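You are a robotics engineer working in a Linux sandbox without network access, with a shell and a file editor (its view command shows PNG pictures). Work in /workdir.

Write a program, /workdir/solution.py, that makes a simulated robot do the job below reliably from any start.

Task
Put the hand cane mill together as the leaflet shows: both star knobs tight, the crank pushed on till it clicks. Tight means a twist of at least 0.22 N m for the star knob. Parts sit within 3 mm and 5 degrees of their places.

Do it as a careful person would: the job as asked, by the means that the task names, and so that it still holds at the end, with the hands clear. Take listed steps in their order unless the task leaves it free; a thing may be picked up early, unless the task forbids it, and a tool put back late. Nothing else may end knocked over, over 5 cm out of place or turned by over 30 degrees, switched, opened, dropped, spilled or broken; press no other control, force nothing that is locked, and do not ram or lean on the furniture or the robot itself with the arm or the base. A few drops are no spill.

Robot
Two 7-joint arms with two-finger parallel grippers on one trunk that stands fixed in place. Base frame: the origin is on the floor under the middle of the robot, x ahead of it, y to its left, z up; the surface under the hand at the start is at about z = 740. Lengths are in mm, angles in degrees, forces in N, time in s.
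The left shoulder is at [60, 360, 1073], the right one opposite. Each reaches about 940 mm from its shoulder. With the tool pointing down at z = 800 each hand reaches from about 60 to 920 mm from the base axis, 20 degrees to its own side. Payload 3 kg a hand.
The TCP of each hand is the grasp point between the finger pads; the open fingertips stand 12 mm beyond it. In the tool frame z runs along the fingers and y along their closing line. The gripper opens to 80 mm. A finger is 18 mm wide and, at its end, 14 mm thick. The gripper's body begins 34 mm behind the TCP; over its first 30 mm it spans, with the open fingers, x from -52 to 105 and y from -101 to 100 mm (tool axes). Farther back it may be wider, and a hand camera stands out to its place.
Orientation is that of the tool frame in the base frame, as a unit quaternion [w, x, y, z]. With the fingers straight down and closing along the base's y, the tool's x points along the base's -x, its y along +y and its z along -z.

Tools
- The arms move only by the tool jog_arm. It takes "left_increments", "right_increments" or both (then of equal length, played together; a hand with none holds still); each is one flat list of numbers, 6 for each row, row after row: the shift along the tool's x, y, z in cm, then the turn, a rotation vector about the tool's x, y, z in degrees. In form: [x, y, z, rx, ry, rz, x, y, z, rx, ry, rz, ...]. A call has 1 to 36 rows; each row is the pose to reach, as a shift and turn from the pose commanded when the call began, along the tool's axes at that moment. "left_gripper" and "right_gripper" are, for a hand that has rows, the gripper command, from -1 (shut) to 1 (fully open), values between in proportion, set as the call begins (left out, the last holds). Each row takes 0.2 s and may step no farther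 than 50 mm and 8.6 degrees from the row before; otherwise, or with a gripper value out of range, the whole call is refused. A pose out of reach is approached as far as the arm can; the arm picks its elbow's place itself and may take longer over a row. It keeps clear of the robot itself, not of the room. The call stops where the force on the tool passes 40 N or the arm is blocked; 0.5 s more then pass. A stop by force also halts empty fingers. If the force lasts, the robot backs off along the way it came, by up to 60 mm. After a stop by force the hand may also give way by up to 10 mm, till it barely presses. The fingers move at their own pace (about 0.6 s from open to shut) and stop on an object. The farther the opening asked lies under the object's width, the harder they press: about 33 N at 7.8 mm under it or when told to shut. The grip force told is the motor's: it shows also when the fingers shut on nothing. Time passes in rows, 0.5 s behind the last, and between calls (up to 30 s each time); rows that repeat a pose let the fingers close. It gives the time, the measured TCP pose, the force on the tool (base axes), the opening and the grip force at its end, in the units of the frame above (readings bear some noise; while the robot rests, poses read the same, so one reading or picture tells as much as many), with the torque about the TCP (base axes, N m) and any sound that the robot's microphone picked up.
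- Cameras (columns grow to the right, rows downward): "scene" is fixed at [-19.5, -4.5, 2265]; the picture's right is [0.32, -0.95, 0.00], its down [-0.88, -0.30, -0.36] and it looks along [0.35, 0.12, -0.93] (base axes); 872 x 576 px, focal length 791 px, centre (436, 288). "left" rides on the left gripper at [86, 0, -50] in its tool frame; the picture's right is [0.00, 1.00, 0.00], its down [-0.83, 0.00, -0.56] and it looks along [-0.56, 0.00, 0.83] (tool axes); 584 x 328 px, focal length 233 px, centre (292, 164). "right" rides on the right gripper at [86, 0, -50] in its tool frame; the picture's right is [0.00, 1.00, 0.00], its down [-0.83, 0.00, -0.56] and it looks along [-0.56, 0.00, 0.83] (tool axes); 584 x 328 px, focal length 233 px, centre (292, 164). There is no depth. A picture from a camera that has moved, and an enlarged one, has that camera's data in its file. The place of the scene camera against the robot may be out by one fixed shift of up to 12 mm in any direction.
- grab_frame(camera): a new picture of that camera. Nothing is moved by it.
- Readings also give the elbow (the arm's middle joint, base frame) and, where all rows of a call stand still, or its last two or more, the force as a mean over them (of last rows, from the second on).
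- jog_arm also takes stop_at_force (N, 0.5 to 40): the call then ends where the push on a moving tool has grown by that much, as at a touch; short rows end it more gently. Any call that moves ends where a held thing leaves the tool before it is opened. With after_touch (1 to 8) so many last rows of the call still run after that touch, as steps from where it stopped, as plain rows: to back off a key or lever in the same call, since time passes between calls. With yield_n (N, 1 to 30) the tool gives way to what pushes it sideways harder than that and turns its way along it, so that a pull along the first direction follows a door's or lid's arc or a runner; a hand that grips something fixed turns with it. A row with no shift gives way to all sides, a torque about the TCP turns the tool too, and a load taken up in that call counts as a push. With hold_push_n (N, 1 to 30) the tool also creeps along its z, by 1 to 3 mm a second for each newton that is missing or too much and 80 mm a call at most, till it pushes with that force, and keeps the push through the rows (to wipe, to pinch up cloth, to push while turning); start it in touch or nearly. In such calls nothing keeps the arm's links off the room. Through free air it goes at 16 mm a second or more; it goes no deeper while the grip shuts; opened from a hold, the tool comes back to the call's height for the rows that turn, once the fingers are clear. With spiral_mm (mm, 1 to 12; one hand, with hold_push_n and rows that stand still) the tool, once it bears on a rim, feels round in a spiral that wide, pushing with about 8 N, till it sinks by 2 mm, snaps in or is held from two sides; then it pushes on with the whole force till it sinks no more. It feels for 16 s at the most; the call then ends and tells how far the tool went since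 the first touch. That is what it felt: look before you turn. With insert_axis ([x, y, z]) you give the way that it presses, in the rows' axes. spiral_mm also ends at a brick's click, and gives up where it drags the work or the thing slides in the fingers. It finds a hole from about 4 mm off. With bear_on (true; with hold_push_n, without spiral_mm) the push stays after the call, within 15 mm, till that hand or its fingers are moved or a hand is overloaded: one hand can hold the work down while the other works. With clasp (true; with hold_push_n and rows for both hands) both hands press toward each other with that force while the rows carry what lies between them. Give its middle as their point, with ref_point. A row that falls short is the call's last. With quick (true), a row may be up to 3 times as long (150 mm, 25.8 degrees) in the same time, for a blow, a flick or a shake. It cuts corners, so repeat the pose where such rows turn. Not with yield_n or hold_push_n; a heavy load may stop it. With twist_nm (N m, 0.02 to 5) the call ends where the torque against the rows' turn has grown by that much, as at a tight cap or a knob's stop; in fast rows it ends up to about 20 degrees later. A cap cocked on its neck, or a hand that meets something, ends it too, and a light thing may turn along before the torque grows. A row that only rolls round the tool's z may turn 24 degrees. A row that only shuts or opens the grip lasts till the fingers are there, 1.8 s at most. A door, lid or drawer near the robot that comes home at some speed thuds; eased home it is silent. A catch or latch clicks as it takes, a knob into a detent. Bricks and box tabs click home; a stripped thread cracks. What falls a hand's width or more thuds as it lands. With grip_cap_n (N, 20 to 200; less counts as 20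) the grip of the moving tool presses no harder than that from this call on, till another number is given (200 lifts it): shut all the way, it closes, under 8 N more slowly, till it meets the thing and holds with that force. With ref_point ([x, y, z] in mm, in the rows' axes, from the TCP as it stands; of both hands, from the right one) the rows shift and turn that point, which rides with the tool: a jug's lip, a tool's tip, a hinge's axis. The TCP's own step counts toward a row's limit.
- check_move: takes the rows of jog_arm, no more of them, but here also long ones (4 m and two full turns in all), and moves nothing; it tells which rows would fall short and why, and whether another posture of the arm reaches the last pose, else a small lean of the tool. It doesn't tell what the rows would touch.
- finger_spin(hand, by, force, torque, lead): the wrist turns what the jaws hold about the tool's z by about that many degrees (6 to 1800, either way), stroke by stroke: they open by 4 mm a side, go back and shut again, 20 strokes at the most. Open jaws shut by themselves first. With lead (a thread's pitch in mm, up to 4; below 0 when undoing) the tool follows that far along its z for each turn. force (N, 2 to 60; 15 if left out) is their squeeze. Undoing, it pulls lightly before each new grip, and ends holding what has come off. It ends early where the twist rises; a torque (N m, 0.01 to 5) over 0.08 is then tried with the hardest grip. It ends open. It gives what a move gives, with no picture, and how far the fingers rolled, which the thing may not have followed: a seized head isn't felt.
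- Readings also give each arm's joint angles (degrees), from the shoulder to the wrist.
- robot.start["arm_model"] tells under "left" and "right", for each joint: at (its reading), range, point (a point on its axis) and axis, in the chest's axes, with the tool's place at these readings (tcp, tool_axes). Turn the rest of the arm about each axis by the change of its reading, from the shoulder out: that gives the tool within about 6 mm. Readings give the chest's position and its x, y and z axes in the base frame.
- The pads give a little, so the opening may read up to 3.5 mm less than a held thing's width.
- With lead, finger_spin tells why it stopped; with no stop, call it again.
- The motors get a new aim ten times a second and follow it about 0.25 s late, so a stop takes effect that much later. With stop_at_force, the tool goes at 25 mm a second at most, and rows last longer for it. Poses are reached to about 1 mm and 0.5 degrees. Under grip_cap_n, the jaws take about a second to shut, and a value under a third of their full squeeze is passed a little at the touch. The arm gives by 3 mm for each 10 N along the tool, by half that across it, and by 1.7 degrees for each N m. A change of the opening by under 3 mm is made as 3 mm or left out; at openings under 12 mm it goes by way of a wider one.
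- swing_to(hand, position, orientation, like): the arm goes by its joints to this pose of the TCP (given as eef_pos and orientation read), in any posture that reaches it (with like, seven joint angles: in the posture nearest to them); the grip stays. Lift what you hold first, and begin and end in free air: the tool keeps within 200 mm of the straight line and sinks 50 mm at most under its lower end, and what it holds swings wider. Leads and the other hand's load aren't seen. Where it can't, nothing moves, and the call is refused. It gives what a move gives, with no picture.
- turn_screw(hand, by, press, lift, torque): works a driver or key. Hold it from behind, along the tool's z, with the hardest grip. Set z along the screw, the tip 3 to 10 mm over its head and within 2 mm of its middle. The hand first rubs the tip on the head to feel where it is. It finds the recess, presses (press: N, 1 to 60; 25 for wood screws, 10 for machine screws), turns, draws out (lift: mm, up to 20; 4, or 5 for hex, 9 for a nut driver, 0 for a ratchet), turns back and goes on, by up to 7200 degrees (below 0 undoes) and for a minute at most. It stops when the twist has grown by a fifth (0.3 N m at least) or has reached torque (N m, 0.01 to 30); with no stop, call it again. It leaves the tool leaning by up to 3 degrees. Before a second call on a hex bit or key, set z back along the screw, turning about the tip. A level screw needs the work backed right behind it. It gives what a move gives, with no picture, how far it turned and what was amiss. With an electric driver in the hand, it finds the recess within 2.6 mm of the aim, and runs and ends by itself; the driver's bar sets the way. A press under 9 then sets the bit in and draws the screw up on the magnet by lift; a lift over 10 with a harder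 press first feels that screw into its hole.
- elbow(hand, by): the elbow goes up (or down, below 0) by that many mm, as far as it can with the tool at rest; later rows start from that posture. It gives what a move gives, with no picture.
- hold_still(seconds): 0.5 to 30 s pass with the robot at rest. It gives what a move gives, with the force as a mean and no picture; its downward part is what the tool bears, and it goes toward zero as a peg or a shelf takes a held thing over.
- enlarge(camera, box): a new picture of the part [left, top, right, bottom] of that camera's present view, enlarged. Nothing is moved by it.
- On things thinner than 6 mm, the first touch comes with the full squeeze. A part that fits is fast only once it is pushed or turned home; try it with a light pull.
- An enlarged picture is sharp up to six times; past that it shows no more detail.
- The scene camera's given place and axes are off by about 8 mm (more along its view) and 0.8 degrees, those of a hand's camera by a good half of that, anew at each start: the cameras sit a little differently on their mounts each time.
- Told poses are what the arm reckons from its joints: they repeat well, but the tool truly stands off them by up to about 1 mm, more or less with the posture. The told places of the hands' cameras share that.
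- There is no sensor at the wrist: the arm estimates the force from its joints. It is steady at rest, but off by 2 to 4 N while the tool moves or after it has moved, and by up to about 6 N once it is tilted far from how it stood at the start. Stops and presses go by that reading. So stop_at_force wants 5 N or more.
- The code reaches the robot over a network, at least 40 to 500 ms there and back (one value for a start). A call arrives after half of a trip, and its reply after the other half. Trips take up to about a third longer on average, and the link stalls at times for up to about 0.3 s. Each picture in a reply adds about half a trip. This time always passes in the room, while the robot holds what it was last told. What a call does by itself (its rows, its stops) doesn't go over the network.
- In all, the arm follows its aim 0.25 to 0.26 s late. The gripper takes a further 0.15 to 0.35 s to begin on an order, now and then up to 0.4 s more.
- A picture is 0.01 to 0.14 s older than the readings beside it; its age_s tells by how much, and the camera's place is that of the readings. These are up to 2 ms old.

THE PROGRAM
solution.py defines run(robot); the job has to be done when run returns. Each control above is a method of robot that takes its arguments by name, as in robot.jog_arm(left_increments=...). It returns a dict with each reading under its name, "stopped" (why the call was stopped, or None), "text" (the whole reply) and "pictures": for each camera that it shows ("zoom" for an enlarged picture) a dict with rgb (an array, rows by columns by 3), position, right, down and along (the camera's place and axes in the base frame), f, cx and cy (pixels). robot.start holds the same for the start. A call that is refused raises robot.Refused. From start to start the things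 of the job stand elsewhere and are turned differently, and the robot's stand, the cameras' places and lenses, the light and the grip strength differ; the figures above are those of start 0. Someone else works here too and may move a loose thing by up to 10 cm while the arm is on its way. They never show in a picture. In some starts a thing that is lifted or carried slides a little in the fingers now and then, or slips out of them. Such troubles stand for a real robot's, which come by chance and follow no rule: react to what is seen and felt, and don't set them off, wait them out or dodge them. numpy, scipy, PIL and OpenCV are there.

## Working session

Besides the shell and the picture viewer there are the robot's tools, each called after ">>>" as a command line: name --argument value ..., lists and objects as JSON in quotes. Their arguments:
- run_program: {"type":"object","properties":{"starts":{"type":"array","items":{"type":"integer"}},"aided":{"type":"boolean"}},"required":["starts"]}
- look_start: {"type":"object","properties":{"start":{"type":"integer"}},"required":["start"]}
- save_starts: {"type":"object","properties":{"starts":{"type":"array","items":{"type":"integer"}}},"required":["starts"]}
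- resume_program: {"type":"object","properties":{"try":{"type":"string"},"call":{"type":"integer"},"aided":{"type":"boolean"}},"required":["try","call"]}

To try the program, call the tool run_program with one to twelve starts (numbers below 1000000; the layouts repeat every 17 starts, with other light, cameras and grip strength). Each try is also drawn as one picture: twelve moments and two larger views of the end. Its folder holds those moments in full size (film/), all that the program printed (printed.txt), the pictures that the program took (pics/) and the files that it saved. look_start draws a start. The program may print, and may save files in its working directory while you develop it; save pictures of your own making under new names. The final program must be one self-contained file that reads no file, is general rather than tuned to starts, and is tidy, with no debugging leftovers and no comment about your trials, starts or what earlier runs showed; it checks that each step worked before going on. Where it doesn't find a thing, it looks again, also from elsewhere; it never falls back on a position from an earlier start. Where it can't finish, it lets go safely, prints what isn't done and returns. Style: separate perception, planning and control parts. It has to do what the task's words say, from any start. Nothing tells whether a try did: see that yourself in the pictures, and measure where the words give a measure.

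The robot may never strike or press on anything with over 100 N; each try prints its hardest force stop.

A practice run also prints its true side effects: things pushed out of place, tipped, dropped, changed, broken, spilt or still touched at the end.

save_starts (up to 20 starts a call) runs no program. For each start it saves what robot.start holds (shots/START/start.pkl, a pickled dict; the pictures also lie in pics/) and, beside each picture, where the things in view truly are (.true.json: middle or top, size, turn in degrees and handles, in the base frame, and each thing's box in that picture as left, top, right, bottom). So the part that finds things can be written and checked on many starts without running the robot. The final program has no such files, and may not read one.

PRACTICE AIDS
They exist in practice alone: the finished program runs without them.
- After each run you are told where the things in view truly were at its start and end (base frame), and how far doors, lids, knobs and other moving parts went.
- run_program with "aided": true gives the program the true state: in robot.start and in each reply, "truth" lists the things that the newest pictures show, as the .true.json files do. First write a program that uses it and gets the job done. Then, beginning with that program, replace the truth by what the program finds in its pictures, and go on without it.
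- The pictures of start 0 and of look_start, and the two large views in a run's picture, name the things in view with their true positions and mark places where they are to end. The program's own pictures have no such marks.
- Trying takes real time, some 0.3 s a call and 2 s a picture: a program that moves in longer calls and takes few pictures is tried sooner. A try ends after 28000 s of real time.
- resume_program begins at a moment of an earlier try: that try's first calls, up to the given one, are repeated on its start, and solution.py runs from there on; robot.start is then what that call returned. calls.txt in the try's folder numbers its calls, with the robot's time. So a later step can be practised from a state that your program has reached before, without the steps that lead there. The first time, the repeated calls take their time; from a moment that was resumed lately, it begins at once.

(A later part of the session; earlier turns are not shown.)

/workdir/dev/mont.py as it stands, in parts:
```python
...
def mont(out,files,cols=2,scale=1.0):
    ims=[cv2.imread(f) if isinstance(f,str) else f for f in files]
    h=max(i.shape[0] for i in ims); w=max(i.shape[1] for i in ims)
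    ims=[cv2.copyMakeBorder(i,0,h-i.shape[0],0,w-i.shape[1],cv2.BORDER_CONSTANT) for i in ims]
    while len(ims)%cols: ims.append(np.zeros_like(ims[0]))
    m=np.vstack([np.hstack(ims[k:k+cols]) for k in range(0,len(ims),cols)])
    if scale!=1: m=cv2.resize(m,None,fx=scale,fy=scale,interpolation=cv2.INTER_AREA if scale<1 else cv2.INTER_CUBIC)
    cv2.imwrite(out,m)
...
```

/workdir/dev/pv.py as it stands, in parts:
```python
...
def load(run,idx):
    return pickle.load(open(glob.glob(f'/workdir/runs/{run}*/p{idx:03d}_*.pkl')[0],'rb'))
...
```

```bash
cd /workdir && cat dev/dims.py dev/d1.py dev/d2.py dev/d3.py dev/pv.py dev/mont.py; cat shots/1/pics/000_scene.true.json | head -c 2500
```

```text
import sys; sys.path.insert(0,'/workdir/dev')
from pv import load; from mont import mont
import pickle,os
for f in ['00_head','20_view']: exec(open(f'/workdir/src/{f}.py').read())
class D(dict):
    __getattr__=dict.__getitem__
def tagged_edges(shape):
    tab={}
    for n,piece in enumerate(shape.pieces):
        for i,j,a,b in piece.edges():
            s,sp=piece.corners[i],piece.corners[j]-piece.corners[i]; c=max(1,round(np.linalg.norm(sp)/shape.spacing))
            off=sum(len(p.corners) for p in shape.pieces[:n])
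            for k in range(c): tab[len(tab)]=(*(s+sp*(k+.5)/c),off+i,off+j,(k+.5)/c)
    return np.array(list(tab.values()))
def draw(view,items,z=1):
    im=cv2.resize(view.rgb[:,:,::-1],None,fx=z,fy=z,interpolation=cv2.INTER_CUBIC)
    im=np.clip(im*max(1,100/im.mean()),0,255).astype(np.uint8)
    for shape,pose in items:
        for u,v in (view.outline(shape,pose,most=4000)[1]+.5)*z: im[int(v),int(u)]=(255,0,255); im[int(v)-1,int(u)]=(255,0,255)
    return im
def fitdims(model,d,pose,pics,mounts,slack,reaches=(4,3,2,1.5,1,.6,.6),free_mount=False,spacing=1.5,vs=(.4,.04),dslack=3):
    from scipy.spatial import cKDTree
    d=D(d); K=list(d); nv=len(pics); cams=list(mounts); d0=np.array([d[k] for k in K],float); pose0=pose.copy()
    views=[View(p,np.eye(4)) for p in pics]; own=[np.eye(4)]*nv
    for reach in reaches:
        sh=Shape(model(d),spacing); tab=tagged_edges(sh); tree=cKDTree(tab[:,:3])
        dC=np.array([(np.vstack([p.corners for p in model(D({**d,k:d[k]+.01}))])-sh.corners)/.01 for k in K]).reshape(len(K),-1,3) if K else np.zeros((0,len(sh.corners),3))
        ms=[];ls=[]
        for i,(v,p) in enumerate(zip(views,pics)):
            v.pose=v.told@mounts[p['cam']]@own[i]; m=EdgeMatch(v,sh,pose,reach)
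            t=tab[tree.query(apply(inverse(pose),m.points))[1]]; a,b,s=t[:,3].astype(int),t[:,4].astype(int),t[:,5:6]
            L=np.zeros((len(s),len(K)+6+6*len(cams)+6*nv))
            L[:,:len(K)]=np.einsum('knd,nd->nk',dC[:,a]*(1-s)+dC[:,b]*s,m.pull@pose[:3,:3]); o=len(K)
            L[:,o:o+6]=m.levers(pose); c=o+6+6*cams.index(p['cam']); L[:,c:c+6]=-m.levers(v.pose); c=o+6+6*len(cams)+6*i; L[:,c:c+6]=-m.levers(v.pose)
            ms.append(m); ls.append(L)
        off=np.concatenate([np.array([d[k] for k in K])-d0,unscrew(inverse(pose0)@pose)]+[unscrew(mounts[c])*free_mount for c in cams]+[unscrew(o) for o in own])
        sl=np.r_[[dslack]*len(K),slack,([5]*3+[.5]*3 if free_mount else [1e-4]*6)*len(cams),([vs[0]]*3+[vs[1]]*3)*nv]
        st=settle(ms,ls,off,sl,reach)
        for k,s in zip(K,st): d[k]+=s
        st=st[len(K):].reshape(-1,6); pose=pose@screw(st[0])
        for c,s in zip(cams,st[1:]): mounts[c]=mounts[c]@screw(s)
        own=[o@screw(s) for o,s in zip(own,st[1+len(cams):])]
    sh=Shape(model(d),spacing)
    print({k:round(float(v),2) for k,v in d.items()}); print('pose',unscrew(pose).round(2),'scores',np.round([edge_score([v],sh,pose) for v in views],2),'own',np.std([unscrew(o) for o in own],0).round(2))
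    return sh,pose,views,d
from dims import *
def frame(d):
    P=[box(d.px,(d.py0,d.py1),(0,d.pz))]
    for sy in(-1,1):
        y=(sy*d.uy-d.ut,sy*d.uy+d.ut); yt=(y[0]+d.cy,y[1]-d.cy)
        P.append(loft([(d.fx,y,d.pz),(d.ox,y,d.sz)]))
        for sx in(-1,1):
            x=(sx*d.ix,sx*d.ox)
            P.append(loft([(x,y,d.sz),(x,y,d.cz),((sx*(d.ix+d.cx),sx*d.ox),yt,d.tz)]))
            if sx==sy: P.append(lathe([(d.sr,d.tz),(d.sr,d.stz-2),(d.sr2,d.stz)],at=(sx*d.sx,sy*d.uy)))
            else: P.append(lathe([(d.dr,d.tz),(d.dr,d.dz-2),(d.dr2,d.dz)],at=(sx*d.sx,sy*d.uy)))
            P.append(rod(d.br,d.pz,d.bz,at=(sx*d.bx,d.by1 if sy>0 else d.by0)))
        P.append(box((sy*d.r0,sy*d.r1),d.ry,(d.pz,d.rz)))
        P.append(box((sy*d.k0,sy*d.k1),(d.ky0,d.ky3),(d.pz,d.kz)))
    P+= [box(d.k1,(d.ky0,d.ky1),(d.pz,d.kz)),box(d.k1,(d.ky2,d.ky3),(d.pz,d.kz))]
    return P
d=dict(px=70.5,py0=-79,py1=114,pz=8,uy=59,ut=8,cy=1.5,fx=44,ox=29.4,ix=13.4,sz=54,cz=149,cx=1.5,tz=154,sr=4,sr2=3,stz=179,dr=4,dr2=3,dz=162.5,sx=21.4,br=5.6,bz=12.4,bx=58.8,by0=-66.5,by1=101,r0=56.5,r1=61,ry=30,rz=13,k0=37.5,k1=42,ky0=72,ky1=76,ky2=110,ky3=114,kz=14)
pics=[load('003',i) for i in [*range(2,12),*range(23,32)]]+[load('004',i) for i in (12,13,14,21)]
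M={'right':screw([-2.46,.44,0,-.35,-.44,-.48]),'left':np.eye(4)}
pose=shift(526.8,81.4,740)@turn(z=1)
sh,pose,views,_=fitdims(lambda _:frame(D(d)),{},pose,pics,M,[5,5,.01,.001,.001,2],(12,8,5,3,2),True,2)
sh,pose,views,d=fitdims(frame,d,pose,pics,M,[5,5,.01,.001,.001,2],(5,4,3,3,2,2,1.5,1,1,.6,.6),True,2)
print({c:unscrew(m).round(2) for c,m in M.items()}); pickle.dump(M,open('dev/mounts1.pkl','wb'))
mont('view/a.jpg',[draw(views[i],[(sh,pose)],1.5) for i in (7,9,19,20,21,22)],2)
from dims import *
M=pickle.load(open('dev/mounts1.pkl','rb'))
L=lambda r,*ids:[load(r,i) for i in ids]
ims=[]
def block(d,h,top,bot,pin):
    P=[]; A=np.radians(np.linspace(0,180,9)); ys=d.r*np.cos(A); zs=d.r*np.sin(A)
    for s in(-1,1):
        P.append(box(d.x,(s*d.r,s*d.c),(0,h)))
        for t in(-1,1): P.append(box((t*d.f,t*d.x),(s*d.c,s*d.y),(0,h)))
    for k in range(8): P.append(Piece([(x,ys[j],z) for x in(-d.x,d.x) for j in(k,k+1) for z in(zs[j]*bot,h-zs[j]*top)]))
    if pin: P.append(lathe([(d.pr,h),(d.pr,d.p1),(d.pr2,d.p2)]))
    return P
def go(name,model,d,pose,pics,show,slack=[3,3,.5,.01,.01,3],sp=1,r=(4,3,2,1.5,1,1,.6,.6)):
    print(name)
    sh,pose,views,d=fitdims(model,d,pose,pics,M,slack,r,spacing=sp,dslack=1)
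    for i in show: ims.append(draw(views[i],[(sh,pose)]))
b=dict(x=12.5,y=19,c=12.9,f=8.9,r=6.5)
go('tall',lambda d:block(d,d.h,1,1,0),dict(b,h=49),shift(492,-130,740)@turn(z=108),L('003',20,21,22),[0])
go('pinned',lambda d:block(d,d.h,0,1,1),dict(b,h=18,pr=4,pr2=2.7,p1=28,p2=30),shift(506,-353,740)@turn(z=80),L('003',17,18,19),[1])
go('buffer',lambda d:[lathe([(d.r2,0),(d.r,d.c),(d.r,d.h-d.c),(d.r2,d.h)])],dict(r=11,r2=10,c=1.5,h=16),shift(546,-139,740),L('003',20,22)+L('004',9),[0])
def knob(d):
    P=[rod(d.r,0,d.z0)]
    for k in range(6):
        pr=[(0,0),(d.v*.866,d.v*.5),(d.m,d.mw),(d.t,d.tw)]
        P.append(Piece([(x*s,y*s*sg,z) for x,y in pr for sg in(-1,1) for s,z in((d.s0/17,d.z0),(1,d.z1),(1,d.z2),(d.s1/17,d.z3))]).moved(turn(z=60*k)))
    return P
for a in (0,30): go('knob',knob,dict(r=9,z0=13,z1=16,z2=25,z3=28,v=13,m=15.5,mw=3.5,t=17,tw=1,s0=14,s1=15),shift(427,-407,740)@turn(z=-103+a),L('003',15,16),[0,1] if a==0 else [])
def bridge(d): return [box(d.x,d.y,(0,d.h))]+[rod(d.r,d.h-1,d.h+.01,at=(i*d.a,j*d.b)) for i in(-1,1) for j in(-1,1)]
go('bridge',bridge,dict(x=69,y=29,h=10,r=4.7,a=58.5,b=21.3),shift(688,80,754)@turn(z=-88),L('004',10,11,13)+L('003',7,4,3,2),[0])
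def cover(d): return [box((-d.x,-d.x+d.t),d.y,(0,d.h)),box(d.x,(-d.y,-d.y+d.t),(0,d.h)),box(d.x,(d.y-d.t,d.y),(0,d.h)),box(d.x,d.y,(d.h-d.t,d.h))]
go('cover',cover,dict(x=16,y=36,h=143,t=2),shift(722,431,740)@turn(z=-164),L('004',15,16,17),[0],sp=2)
def roller(d): return [p.moved(turn(x=-90)) for p in [rod(d.R,-d.b,d.b),lathe([(d.r,-d.b),(d.r,-d.e+2),(d.r2,-d.e)]),rod(d.r,d.b,d.g0),rod(d.G,d.g0,d.g1)]]
r=dict(R=22,b=44,r=6,r2=5,g0=80,g1=94,G=26)
go('short',roller,dict(r,e=75),shift(532,327,776)@turn(z=-4)@shift(y=-9.5),L('004',18,19,20)+L('003',5,6,8),[0,2],sp=2,slack=[3,3,1,.1,.01,2],r=(8,6,4,3,3,2,2,1,1,.6))
go('long',roller,dict(r,e=101),shift(615,309,776)@turn(z=-4)@shift(y=3.5),L('004',18,19,20)+L('003',5,6,8),[1],sp=2,slack=[3,3,1,.1,.01,2],r=(8,6,4,3,3,2,2,1,1,.6))
def pan(d):
    P=[box(d.x-2,d.y-2,(0,2))]
    for s in(-1,1): P+=[box((s*d.xi,s*d.x),d.y-4,(0,d.h)),box(d.x-4,(s*d.yi,s*d.y),(0,d.h)),box(d.xi,(s*d.l,s*d.yi),(d.lz-2,d.lz))]
    return P
go('pan',pan,dict(x=43,y=55,xi=40,yi=52,h=24,l=46,lz=14),shift(342,282,740)@turn(z=118),L('004',22,23)+L('003',4),[0,1],sp=2)
go('sieve',lambda d:[box(d.x,d.y,(0,d.t)),box(d.a,d.b,(d.t,d.h))],dict(x=38.5,y=50.5,t=2,a=17,b=2.5,h=21),shift(375,444,740)@turn(z=60),L('004',24,25),[0,1],sp=2)
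def crank(d): return [p.moved(turn(x=90)) for p in [rod(d.R,0,d.h),box((0,d.l),d.w,(d.a0,d.a1)),lathe([(d.r0,d.a1),(d.r,d.a1+d.c0),(d.r,d.e-d.c1),(d.r1,d.e)],at=(d.o,0))]]
go('crank',crank,dict(R=12,h=26,l=98,w=8,a0=20,a1=26,r0=8,r=11,r1=8,c0=8,c1=6,e=94,o=89),shift(624,-260,752)@turn(z=-1),L('003',12,13,14)+L('004',8),[0,1,2,3],slack=[5,5,1,2,2,5],r=(10,8,6,4,3,3,2,2,1,1,.6))
def fingers(d,w):
    P=[]
    for s in(-1,1):
        Y=lambda a,b:(s*(w/2+a),s*(w/2+b))
        P.append(loft([(d.x,Y(d.i,d.p),d.z0),(d.x,Y(d.i,d.p),d.zc),(d.xt,Y(d.i,d.p),12)]))
        P.append(loft([(d.x,Y(d.p,d.o),d.z0),(d.x,Y(d.p,d.o),d.zc),(d.xt,Y(d.p,d.o),12)]))
        P.append(loft([(d.x1,Y(d.a0,d.a1),d.z0),(d.x2,Y(d.b0,d.b1),-23)]))
    return P
for p in L('004',1,3,7)+L('003',40):
    h=p['cam']; v=View(p,np.eye(4)); tool=v.told@inverse(inverse(load('003',0)['tools'][h])@load('003',0)['tools'][h])
    print('finger',h); sh,pose,views,d=fitdims(lambda d:fingers(d,p['w'][h]),dict(x=8.75,xt=7,i=0,p=9.5,o=14.5,z0=-5.7,zc=9.5,x1=9,x2=10.3,a0=8,a1=15,b0=18,b1=26),p['tools'][h],[p],M,[1,1,1,.05,.05,.05],(2,1.5,1,1,.6,.6),spacing=.7,vs=(.001,.001),dslack=.5)
    print(unscrew(inverse(p['tools'][h])@pose).round(2))
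    if p['w'][h]>50 or len(ims)<18: ims.append(draw(views[0],[(sh,pose)]))
mont('view/a.jpg',ims,3)
from dims import *
M=pickle.load(open('dev/mounts1.pkl','rb'))
L=lambda r,*ids:[load(r,i) for i in ids]
ims=[]
def go(name,model,d,pose,pics,show,slack=[3,3,.3,.01,.01,3],sp=1,r=(4,3,2,1.5,1,1,.6,.6),ds=1,z=1):
    print(name)
    sh,pose,views,d=fitdims(model,d,pose,pics,M,slack,r,spacing=sp,dslack=ds)
    for i in show: ims.append(draw(views[i],[(sh,pose)],z))
def tri(obs):
    A=[];b=[]
    for (r,i),uv in obs.items():
        p=load(r,i); v=View(p,M[p['cam']]); d=unit(np.r_[(np.array(uv)-v.centre)/v.focal,1]@v.pose[:3,:3].T); Q=np.eye(3)-np.outer(d,d); A.append(Q); b.append(Q@v.eye)
    return np.linalg.lstsq(np.vstack(A),np.concatenate(b))[0]
v=View(load('003',10),M['right']); a,b=v.on_level([[121,211],[429,212]],740); print(a,b)
v=View(load('004',1),M['right']); r=[unit(np.r_[(np.array(uv)-v.centre)/v.focal,1]@v.pose[:3,:3].T) for uv in([181,60],[536,86])]
for z in(980,1000,1020): print([ (v.eye+d*(z-v.eye[2])/d[2]).round() for d in r])
def rack(d):
    return [box(d.x,d.y,(0,d.z))]+[box(d.cx,(s*d.y0,s*d.y1),(d.z,d.h)) for s in(-1,1)]
go('rack',rack,dict(x=68,y=64,z=4,cx=62,y0=47,y1=59,h=40),shift(573.8,314.6,739.6)@turn(z=-3.8),L('004',18,19,20)+L('003',5,6,8,2),[0,1,3],sp=2,r=(8,6,4,3,3,2,2,1,1,.6),ds=3)
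go('stand',lambda d:[box(d.x,d.y,(0,d.z))]+[box((s*d.x0,s*d.x1),d.cy,(d.z,14)) for s in(-1,1)]+[box(69,29,(14,24))],dict(x=46,y=24,z=4,x0=33,x1=42,cy=22),shift(687.9,80.6,739.5)@turn(z=-87.6),L('004',10,11,13)+L('003',2,10),[2],sp=1,r=(6,4,3,3,2,2,1,1,.6),ds=3)
for i,c in((22,(140,50,440,300)),(23,(160,30,460,280))):
    ims.append(cv2.resize(load('004',i)['rgb'][c[1]:c[1]+109,c[0]:c[0]+194,::-1],None,fx=3,fy=3,interpolation=cv2.INTER_CUBIC))
mont('view/a.jpg',ims,3)
import sys,pickle,glob,cv2,numpy as np
sys.path.insert(0,'/workdir/dev')
from mont import mont
def load(run,idx):
    return pickle.load(open(glob.glob(f'/workdir/runs/{run}*/p{idx:03d}_*.pkl')[0],'rb'))
if __name__=='__main__':
    run=sys.argv[1]; cols=int(sys.argv[2]); sc=float(sys.argv[3]); ims=[]
    ids=[]
    for a in sys.argv[4:]:
        ids+=list(range(int(a.split('-')[0]),int(a.split('-')[-1])+1))
    for i in ids:
        p=load(run,i); im=p['rgb'][:,:,::-1].copy(); cv2.putText(im,f"{i} {p['tag']}",(3,14),0,0.5,(0,255,255),1); ims.append(im)
    mont('/workdir/view/a.jpg',ims,cols,sc)
import sys,cv2,numpy as np
def mont(out,files,cols=2,scale=1.0):
    ims=[cv2.imread(f) if isinstance(f,str) else f for f in files]
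    h=max(i.shape[0] for i in ims); w=max(i.shape[1] for i in ims)
    ims=[cv2.copyMakeBorder(i,0,h-i.shape[0],0,w-i.shape[1],cv2.BORDER_CONSTANT) for i in ims]
    while len(ims)%cols: ims.append(np.zeros_like(ims[0]))
    m=np.vstack([np.hstack(ims[k:k+cols]) for k in range(0,len(ims),cols)])
    if scale!=1: m=cv2.resize(m,None,fx=scale,fy=scale,interpolation=cv2.INTER_AREA if scale<1 else cv2.INTER_CUBIC)
    cv2.imwrite(out,m)
if __name__=='__main__':
    mont(sys.argv[1],sys.argv[4:],int(sys.argv[2]),float(sys.argv[3]))
{"time_s": 0.0, "things": [{"name": "juice pan", "centre": [342.0, 282.0, 752.0], "size": [86.0, 110.0, 24.0], "yaw": 118.0, "tilt": 0, "foot_top_z": [740.0, 764.0], "box": [213, 360, 290, 451]}, {"name": "pulp sieve", "centre": [375.0, 444.0, 750.0], "size": [77.0, 101.0, 21.0], "yaw": 60.0, "tilt": 0, "foot_top_z": [740.0, 761.0], "box": [110, 326, 196, 408]}, {"name": "low bearing block", "centre": [634.0, -34.0, 749.0], "size": [25.0, 38.0, 18.0], "yaw": -81.0, "tilt": 0, "foot_top_z": [740.0, 758.0], "box": [490, 248, 507, 275]}, {"name": "tall bearing block", "centre": [492.0, -130.0, 764.0], "size": [25.0, 38.0, 49.0], "yaw": 108.0, "tilt": 0, "foot_top_z": [740.0, 789.0], "box": [537, 335, 563, 372]}, {"name": "pinned bearing block", "centre": [411.0, 114.0, 755.0], "size": [25.0, 38.0, 30.0], "yaw": -169.0, "tilt": 0, "foot_top_z": [740.0, 770.0], "box": [363, 371, 389, 391]}, {"name": "rubber buffer", "centre": [546.0, -139.0, 748.0], "size": [22.0, 22.0, 16.0], "yaw": 92.0, "tilt": 0, "foot_top_z": [740.0, 756.0], "box": [551, 317, 567, 333]}, {"name": "low bearing block", "centre": [507.0, -20.0, 749.0], "size": [25.0, 38.0, 18.0], "yaw": -120.0, "tilt": 0, "foot_top_z": [740.0, 758.0], "box": [463, 319, 492, 351]}, {"name": "tall bearing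 block", "centre": [608.0, -118.0, 764.0], "size": [25.0, 38.0, 49.0], "yaw": -156.0, "tilt": 0, "foot_top_z": [740.0, 789.0], "box": [535, 265, 568, 298]}, {"name": "pinned bearing block", "centre": [506.0, -353.0, 755.0], "size": [25.0, 38.0, 30.0], "yaw": 80.0, "tilt": 0, "foot_top_z": [740.0, 770.0], "box": [688, 358, 714, 390]}, {"name": "rubber buffer", "centre": [821.0, -197.0, 748.0], "size": [22.0, 22.0, 16.0], "yaw": -139.0, "tilt": 0, "foot_top_z": [740.0, 756.0], "box": [606, 169, 621, 184]}, {"name": "short roller", "centre": [532.0, 327.0, 776.0], "size": [49.0, 49.0, 169.0], "yaw": -4.0, "tilt": 90, "foot_top_z": [747.0, 804.0], "box": [194, 246, 308, 297]}, {"name": "long roller", "centre": [615.0, 309.0, 776.0], "size": [49.0, 49.0, 195.0], "yaw": -4.0, "tilt": 90, "foot_top_z": [747.0, 804.0], "box": [214, 199, 341, 248]}, {"name": "bridge plate", "centre": [688.0, 80.0, 759.0], "size": [138.0, 58.0, 10.0], "yaw": -88.0, "tilt": 0, "foot_top_z": [754.0, 764.0], "box": [387, 194, 478, 240]}, {"name": "gear cover", "centre": [722.0, 431.0, 811.0], "size": [32.0, 72.0, 143.0], "yaw": -164.0, "tilt": 0, "foot_top_z": [740.0, 883.0], "box": [189, 111, 249, 180]}, {"name": "star knob", "centre": [42
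```

View /workdir/start0/pics/000_scene.png

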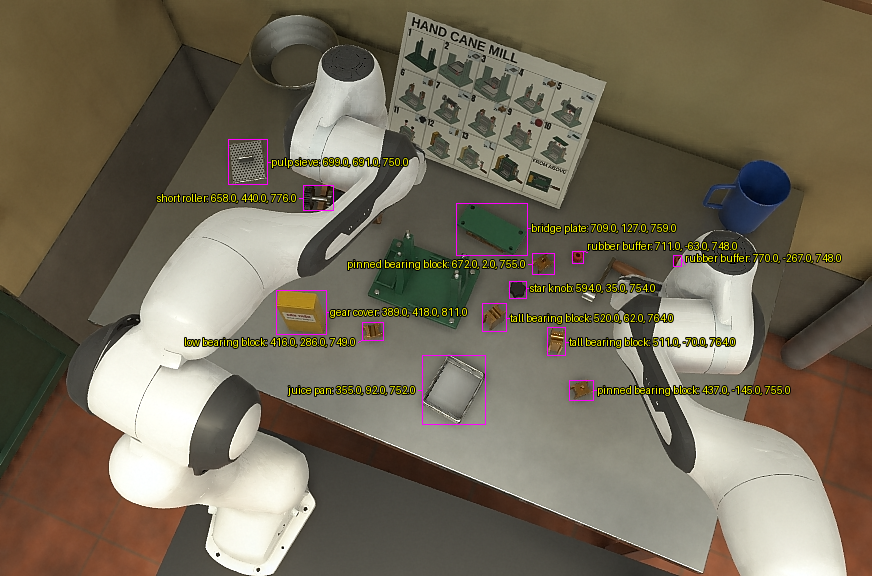

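```bash
cd /workdir && python3 - <<'E'
import sys; sys.path.insert(0,'dev')
from pv import load; from mont import mont
ims=[load(r,i)['rgb'][:,:,::-1].copy() for r,i in [('003',2),('003',5),('003',13),('004',8),('004',12),('004',16),('004',19),('004',22),('004',24),('003',21),('003',15),('004',21)]]
mont('view/a.jpg',ims,3,1)
E
ls view pics | head -50
```

```text
pics:

view:
a.jpg
b.jpg
c.jpg
m0.jpg
m1.jpg
m2.jpg
m3.jpg
```

View /workdir/view/a.jpg

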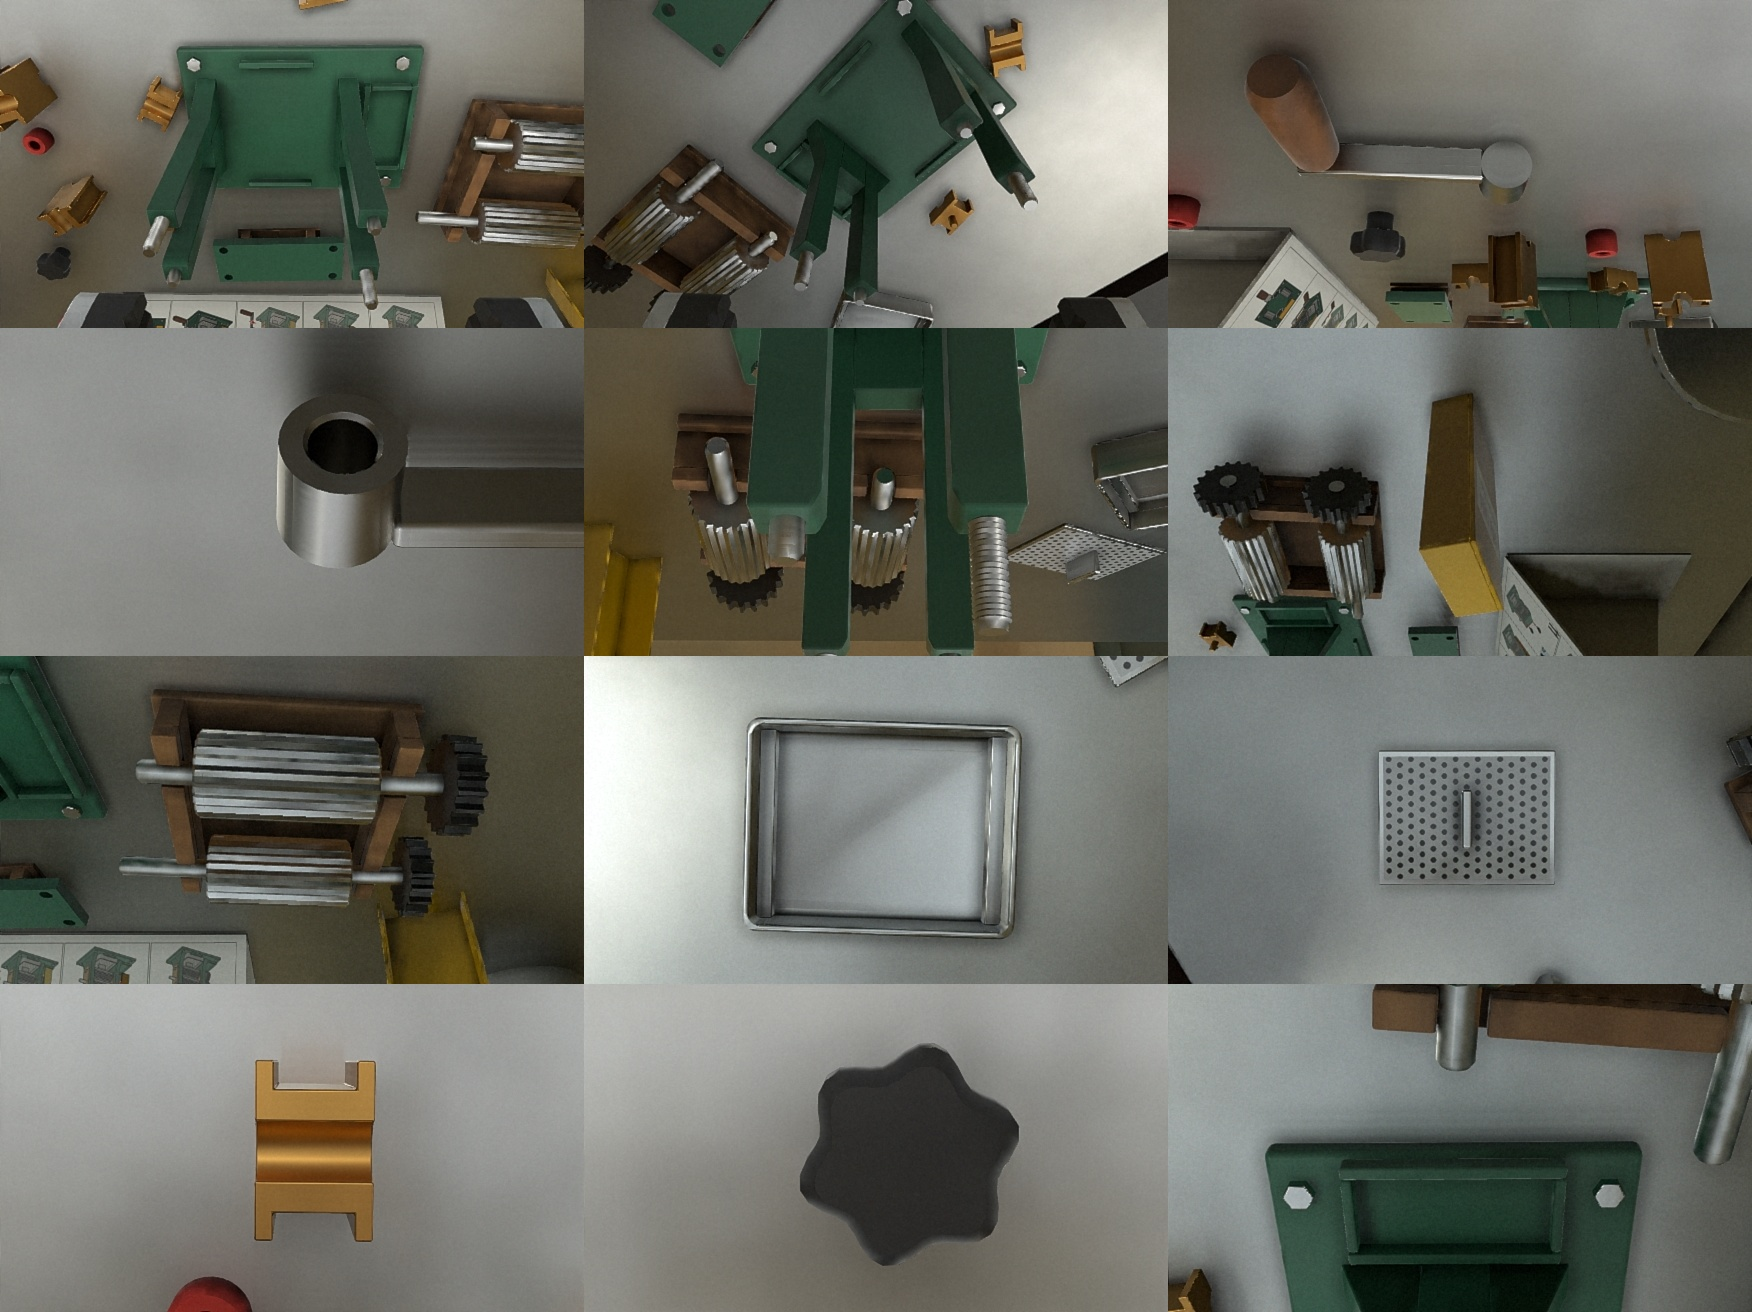

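```bash
cd /workdir && ls runs/002_start1 runs/002_start1/pics | head -60; cat runs/002_start1/calls.txt | head -30
```

```text
runs/002_start1:
calls.txt
film
film.png
pics
printed.txt
solution.py
z0.png
z1.png
z10.png
z11.png
z12.png
z13.png
z14.png
z15.png
z2.png
z3.png
z4.png
z5.png
z6.png
z7.png
z8.png
z9.png

runs/002_start1/pics:
000_left.json
000_left.png
000_right.json
000_right.png
000_scene.json
000_scene.png
001_zoom.json
001_zoom.png
002_zoom.json
002_zoom.png
003_zoom.json
003_zoom.png
004_zoom.json
004_zoom.png
005_zoom.json
005_zoom.png
006_zoom.json
006_zoom.png
007_zoom.json
007_zoom.png
008_zoom.json
008_zoom.png
010_zoom.json
010_zoom.png
011_zoom.json
011_zoom.png
012_zoom.json
012_zoom.png
013_zoom.json
013_zoom.png
014_zoom.json
014_zoom.png
015_zoom.json
015_zoom.png
016_zoom.json
1 0.2 s enlarge
2 0.9 s enlarge
3 1.7 s enlarge
4 2.5 s enlarge
5 3.2 s enlarge
6 4.0 s enlarge
7 4.7 s enlarge
8 5.4 s enlarge
9 6.2 s enlarge
10 6.9 s enlarge
11 7.6 s enlarge
12 8.4 s enlarge
13 9.2 s enlarge
14 10.0 s enlarge
15 10.7 s enlarge
16 11.5 s enlarge
```

```bash
cd /workdir && python3 dev/mont.py view/a.jpg 3 0.7 runs/002_start1/pics/00[1-6]_zoom.png
```

```text
(no output)
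```

View /workdir/view/a.jpg

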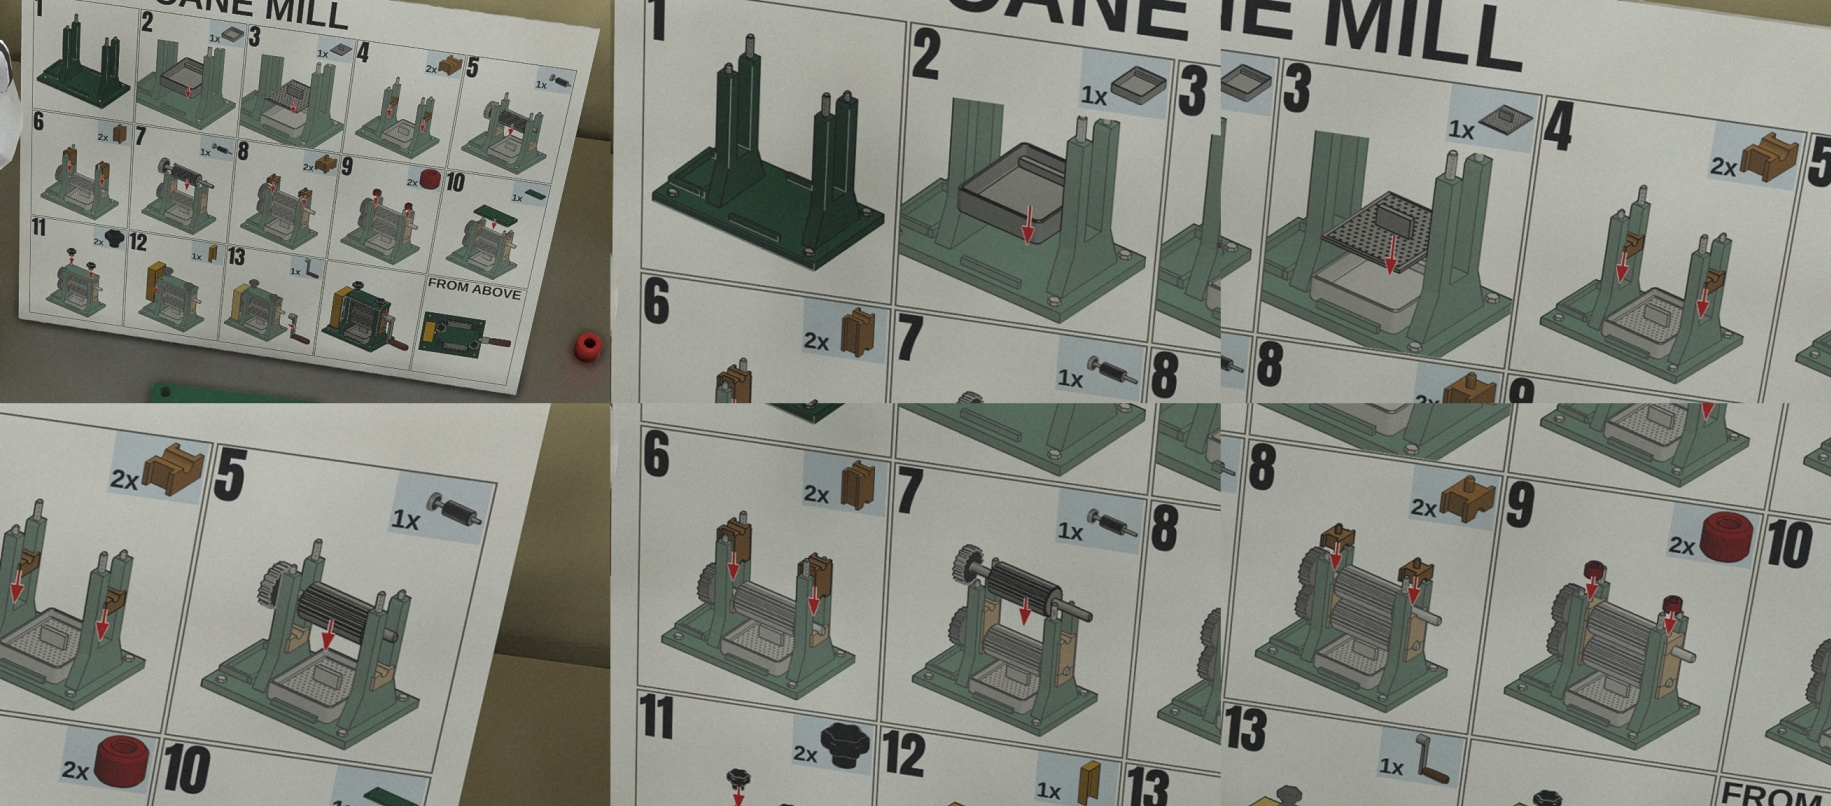

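```bash
cd /workdir && python3 - <<'E'
import sys; sys.path.insert(0,'dev')
from pv import load; from mont import mont
import pickle
ims=[pickle.load(open(f'runs/007_start{s}/p000_all.pkl','rb'))['rgb'][:,:,::-1].copy() for s in (0,2,3,4,7,8)]
mont('view/a.jpg',ims,2,1)
E
```

```text
(no output)
```

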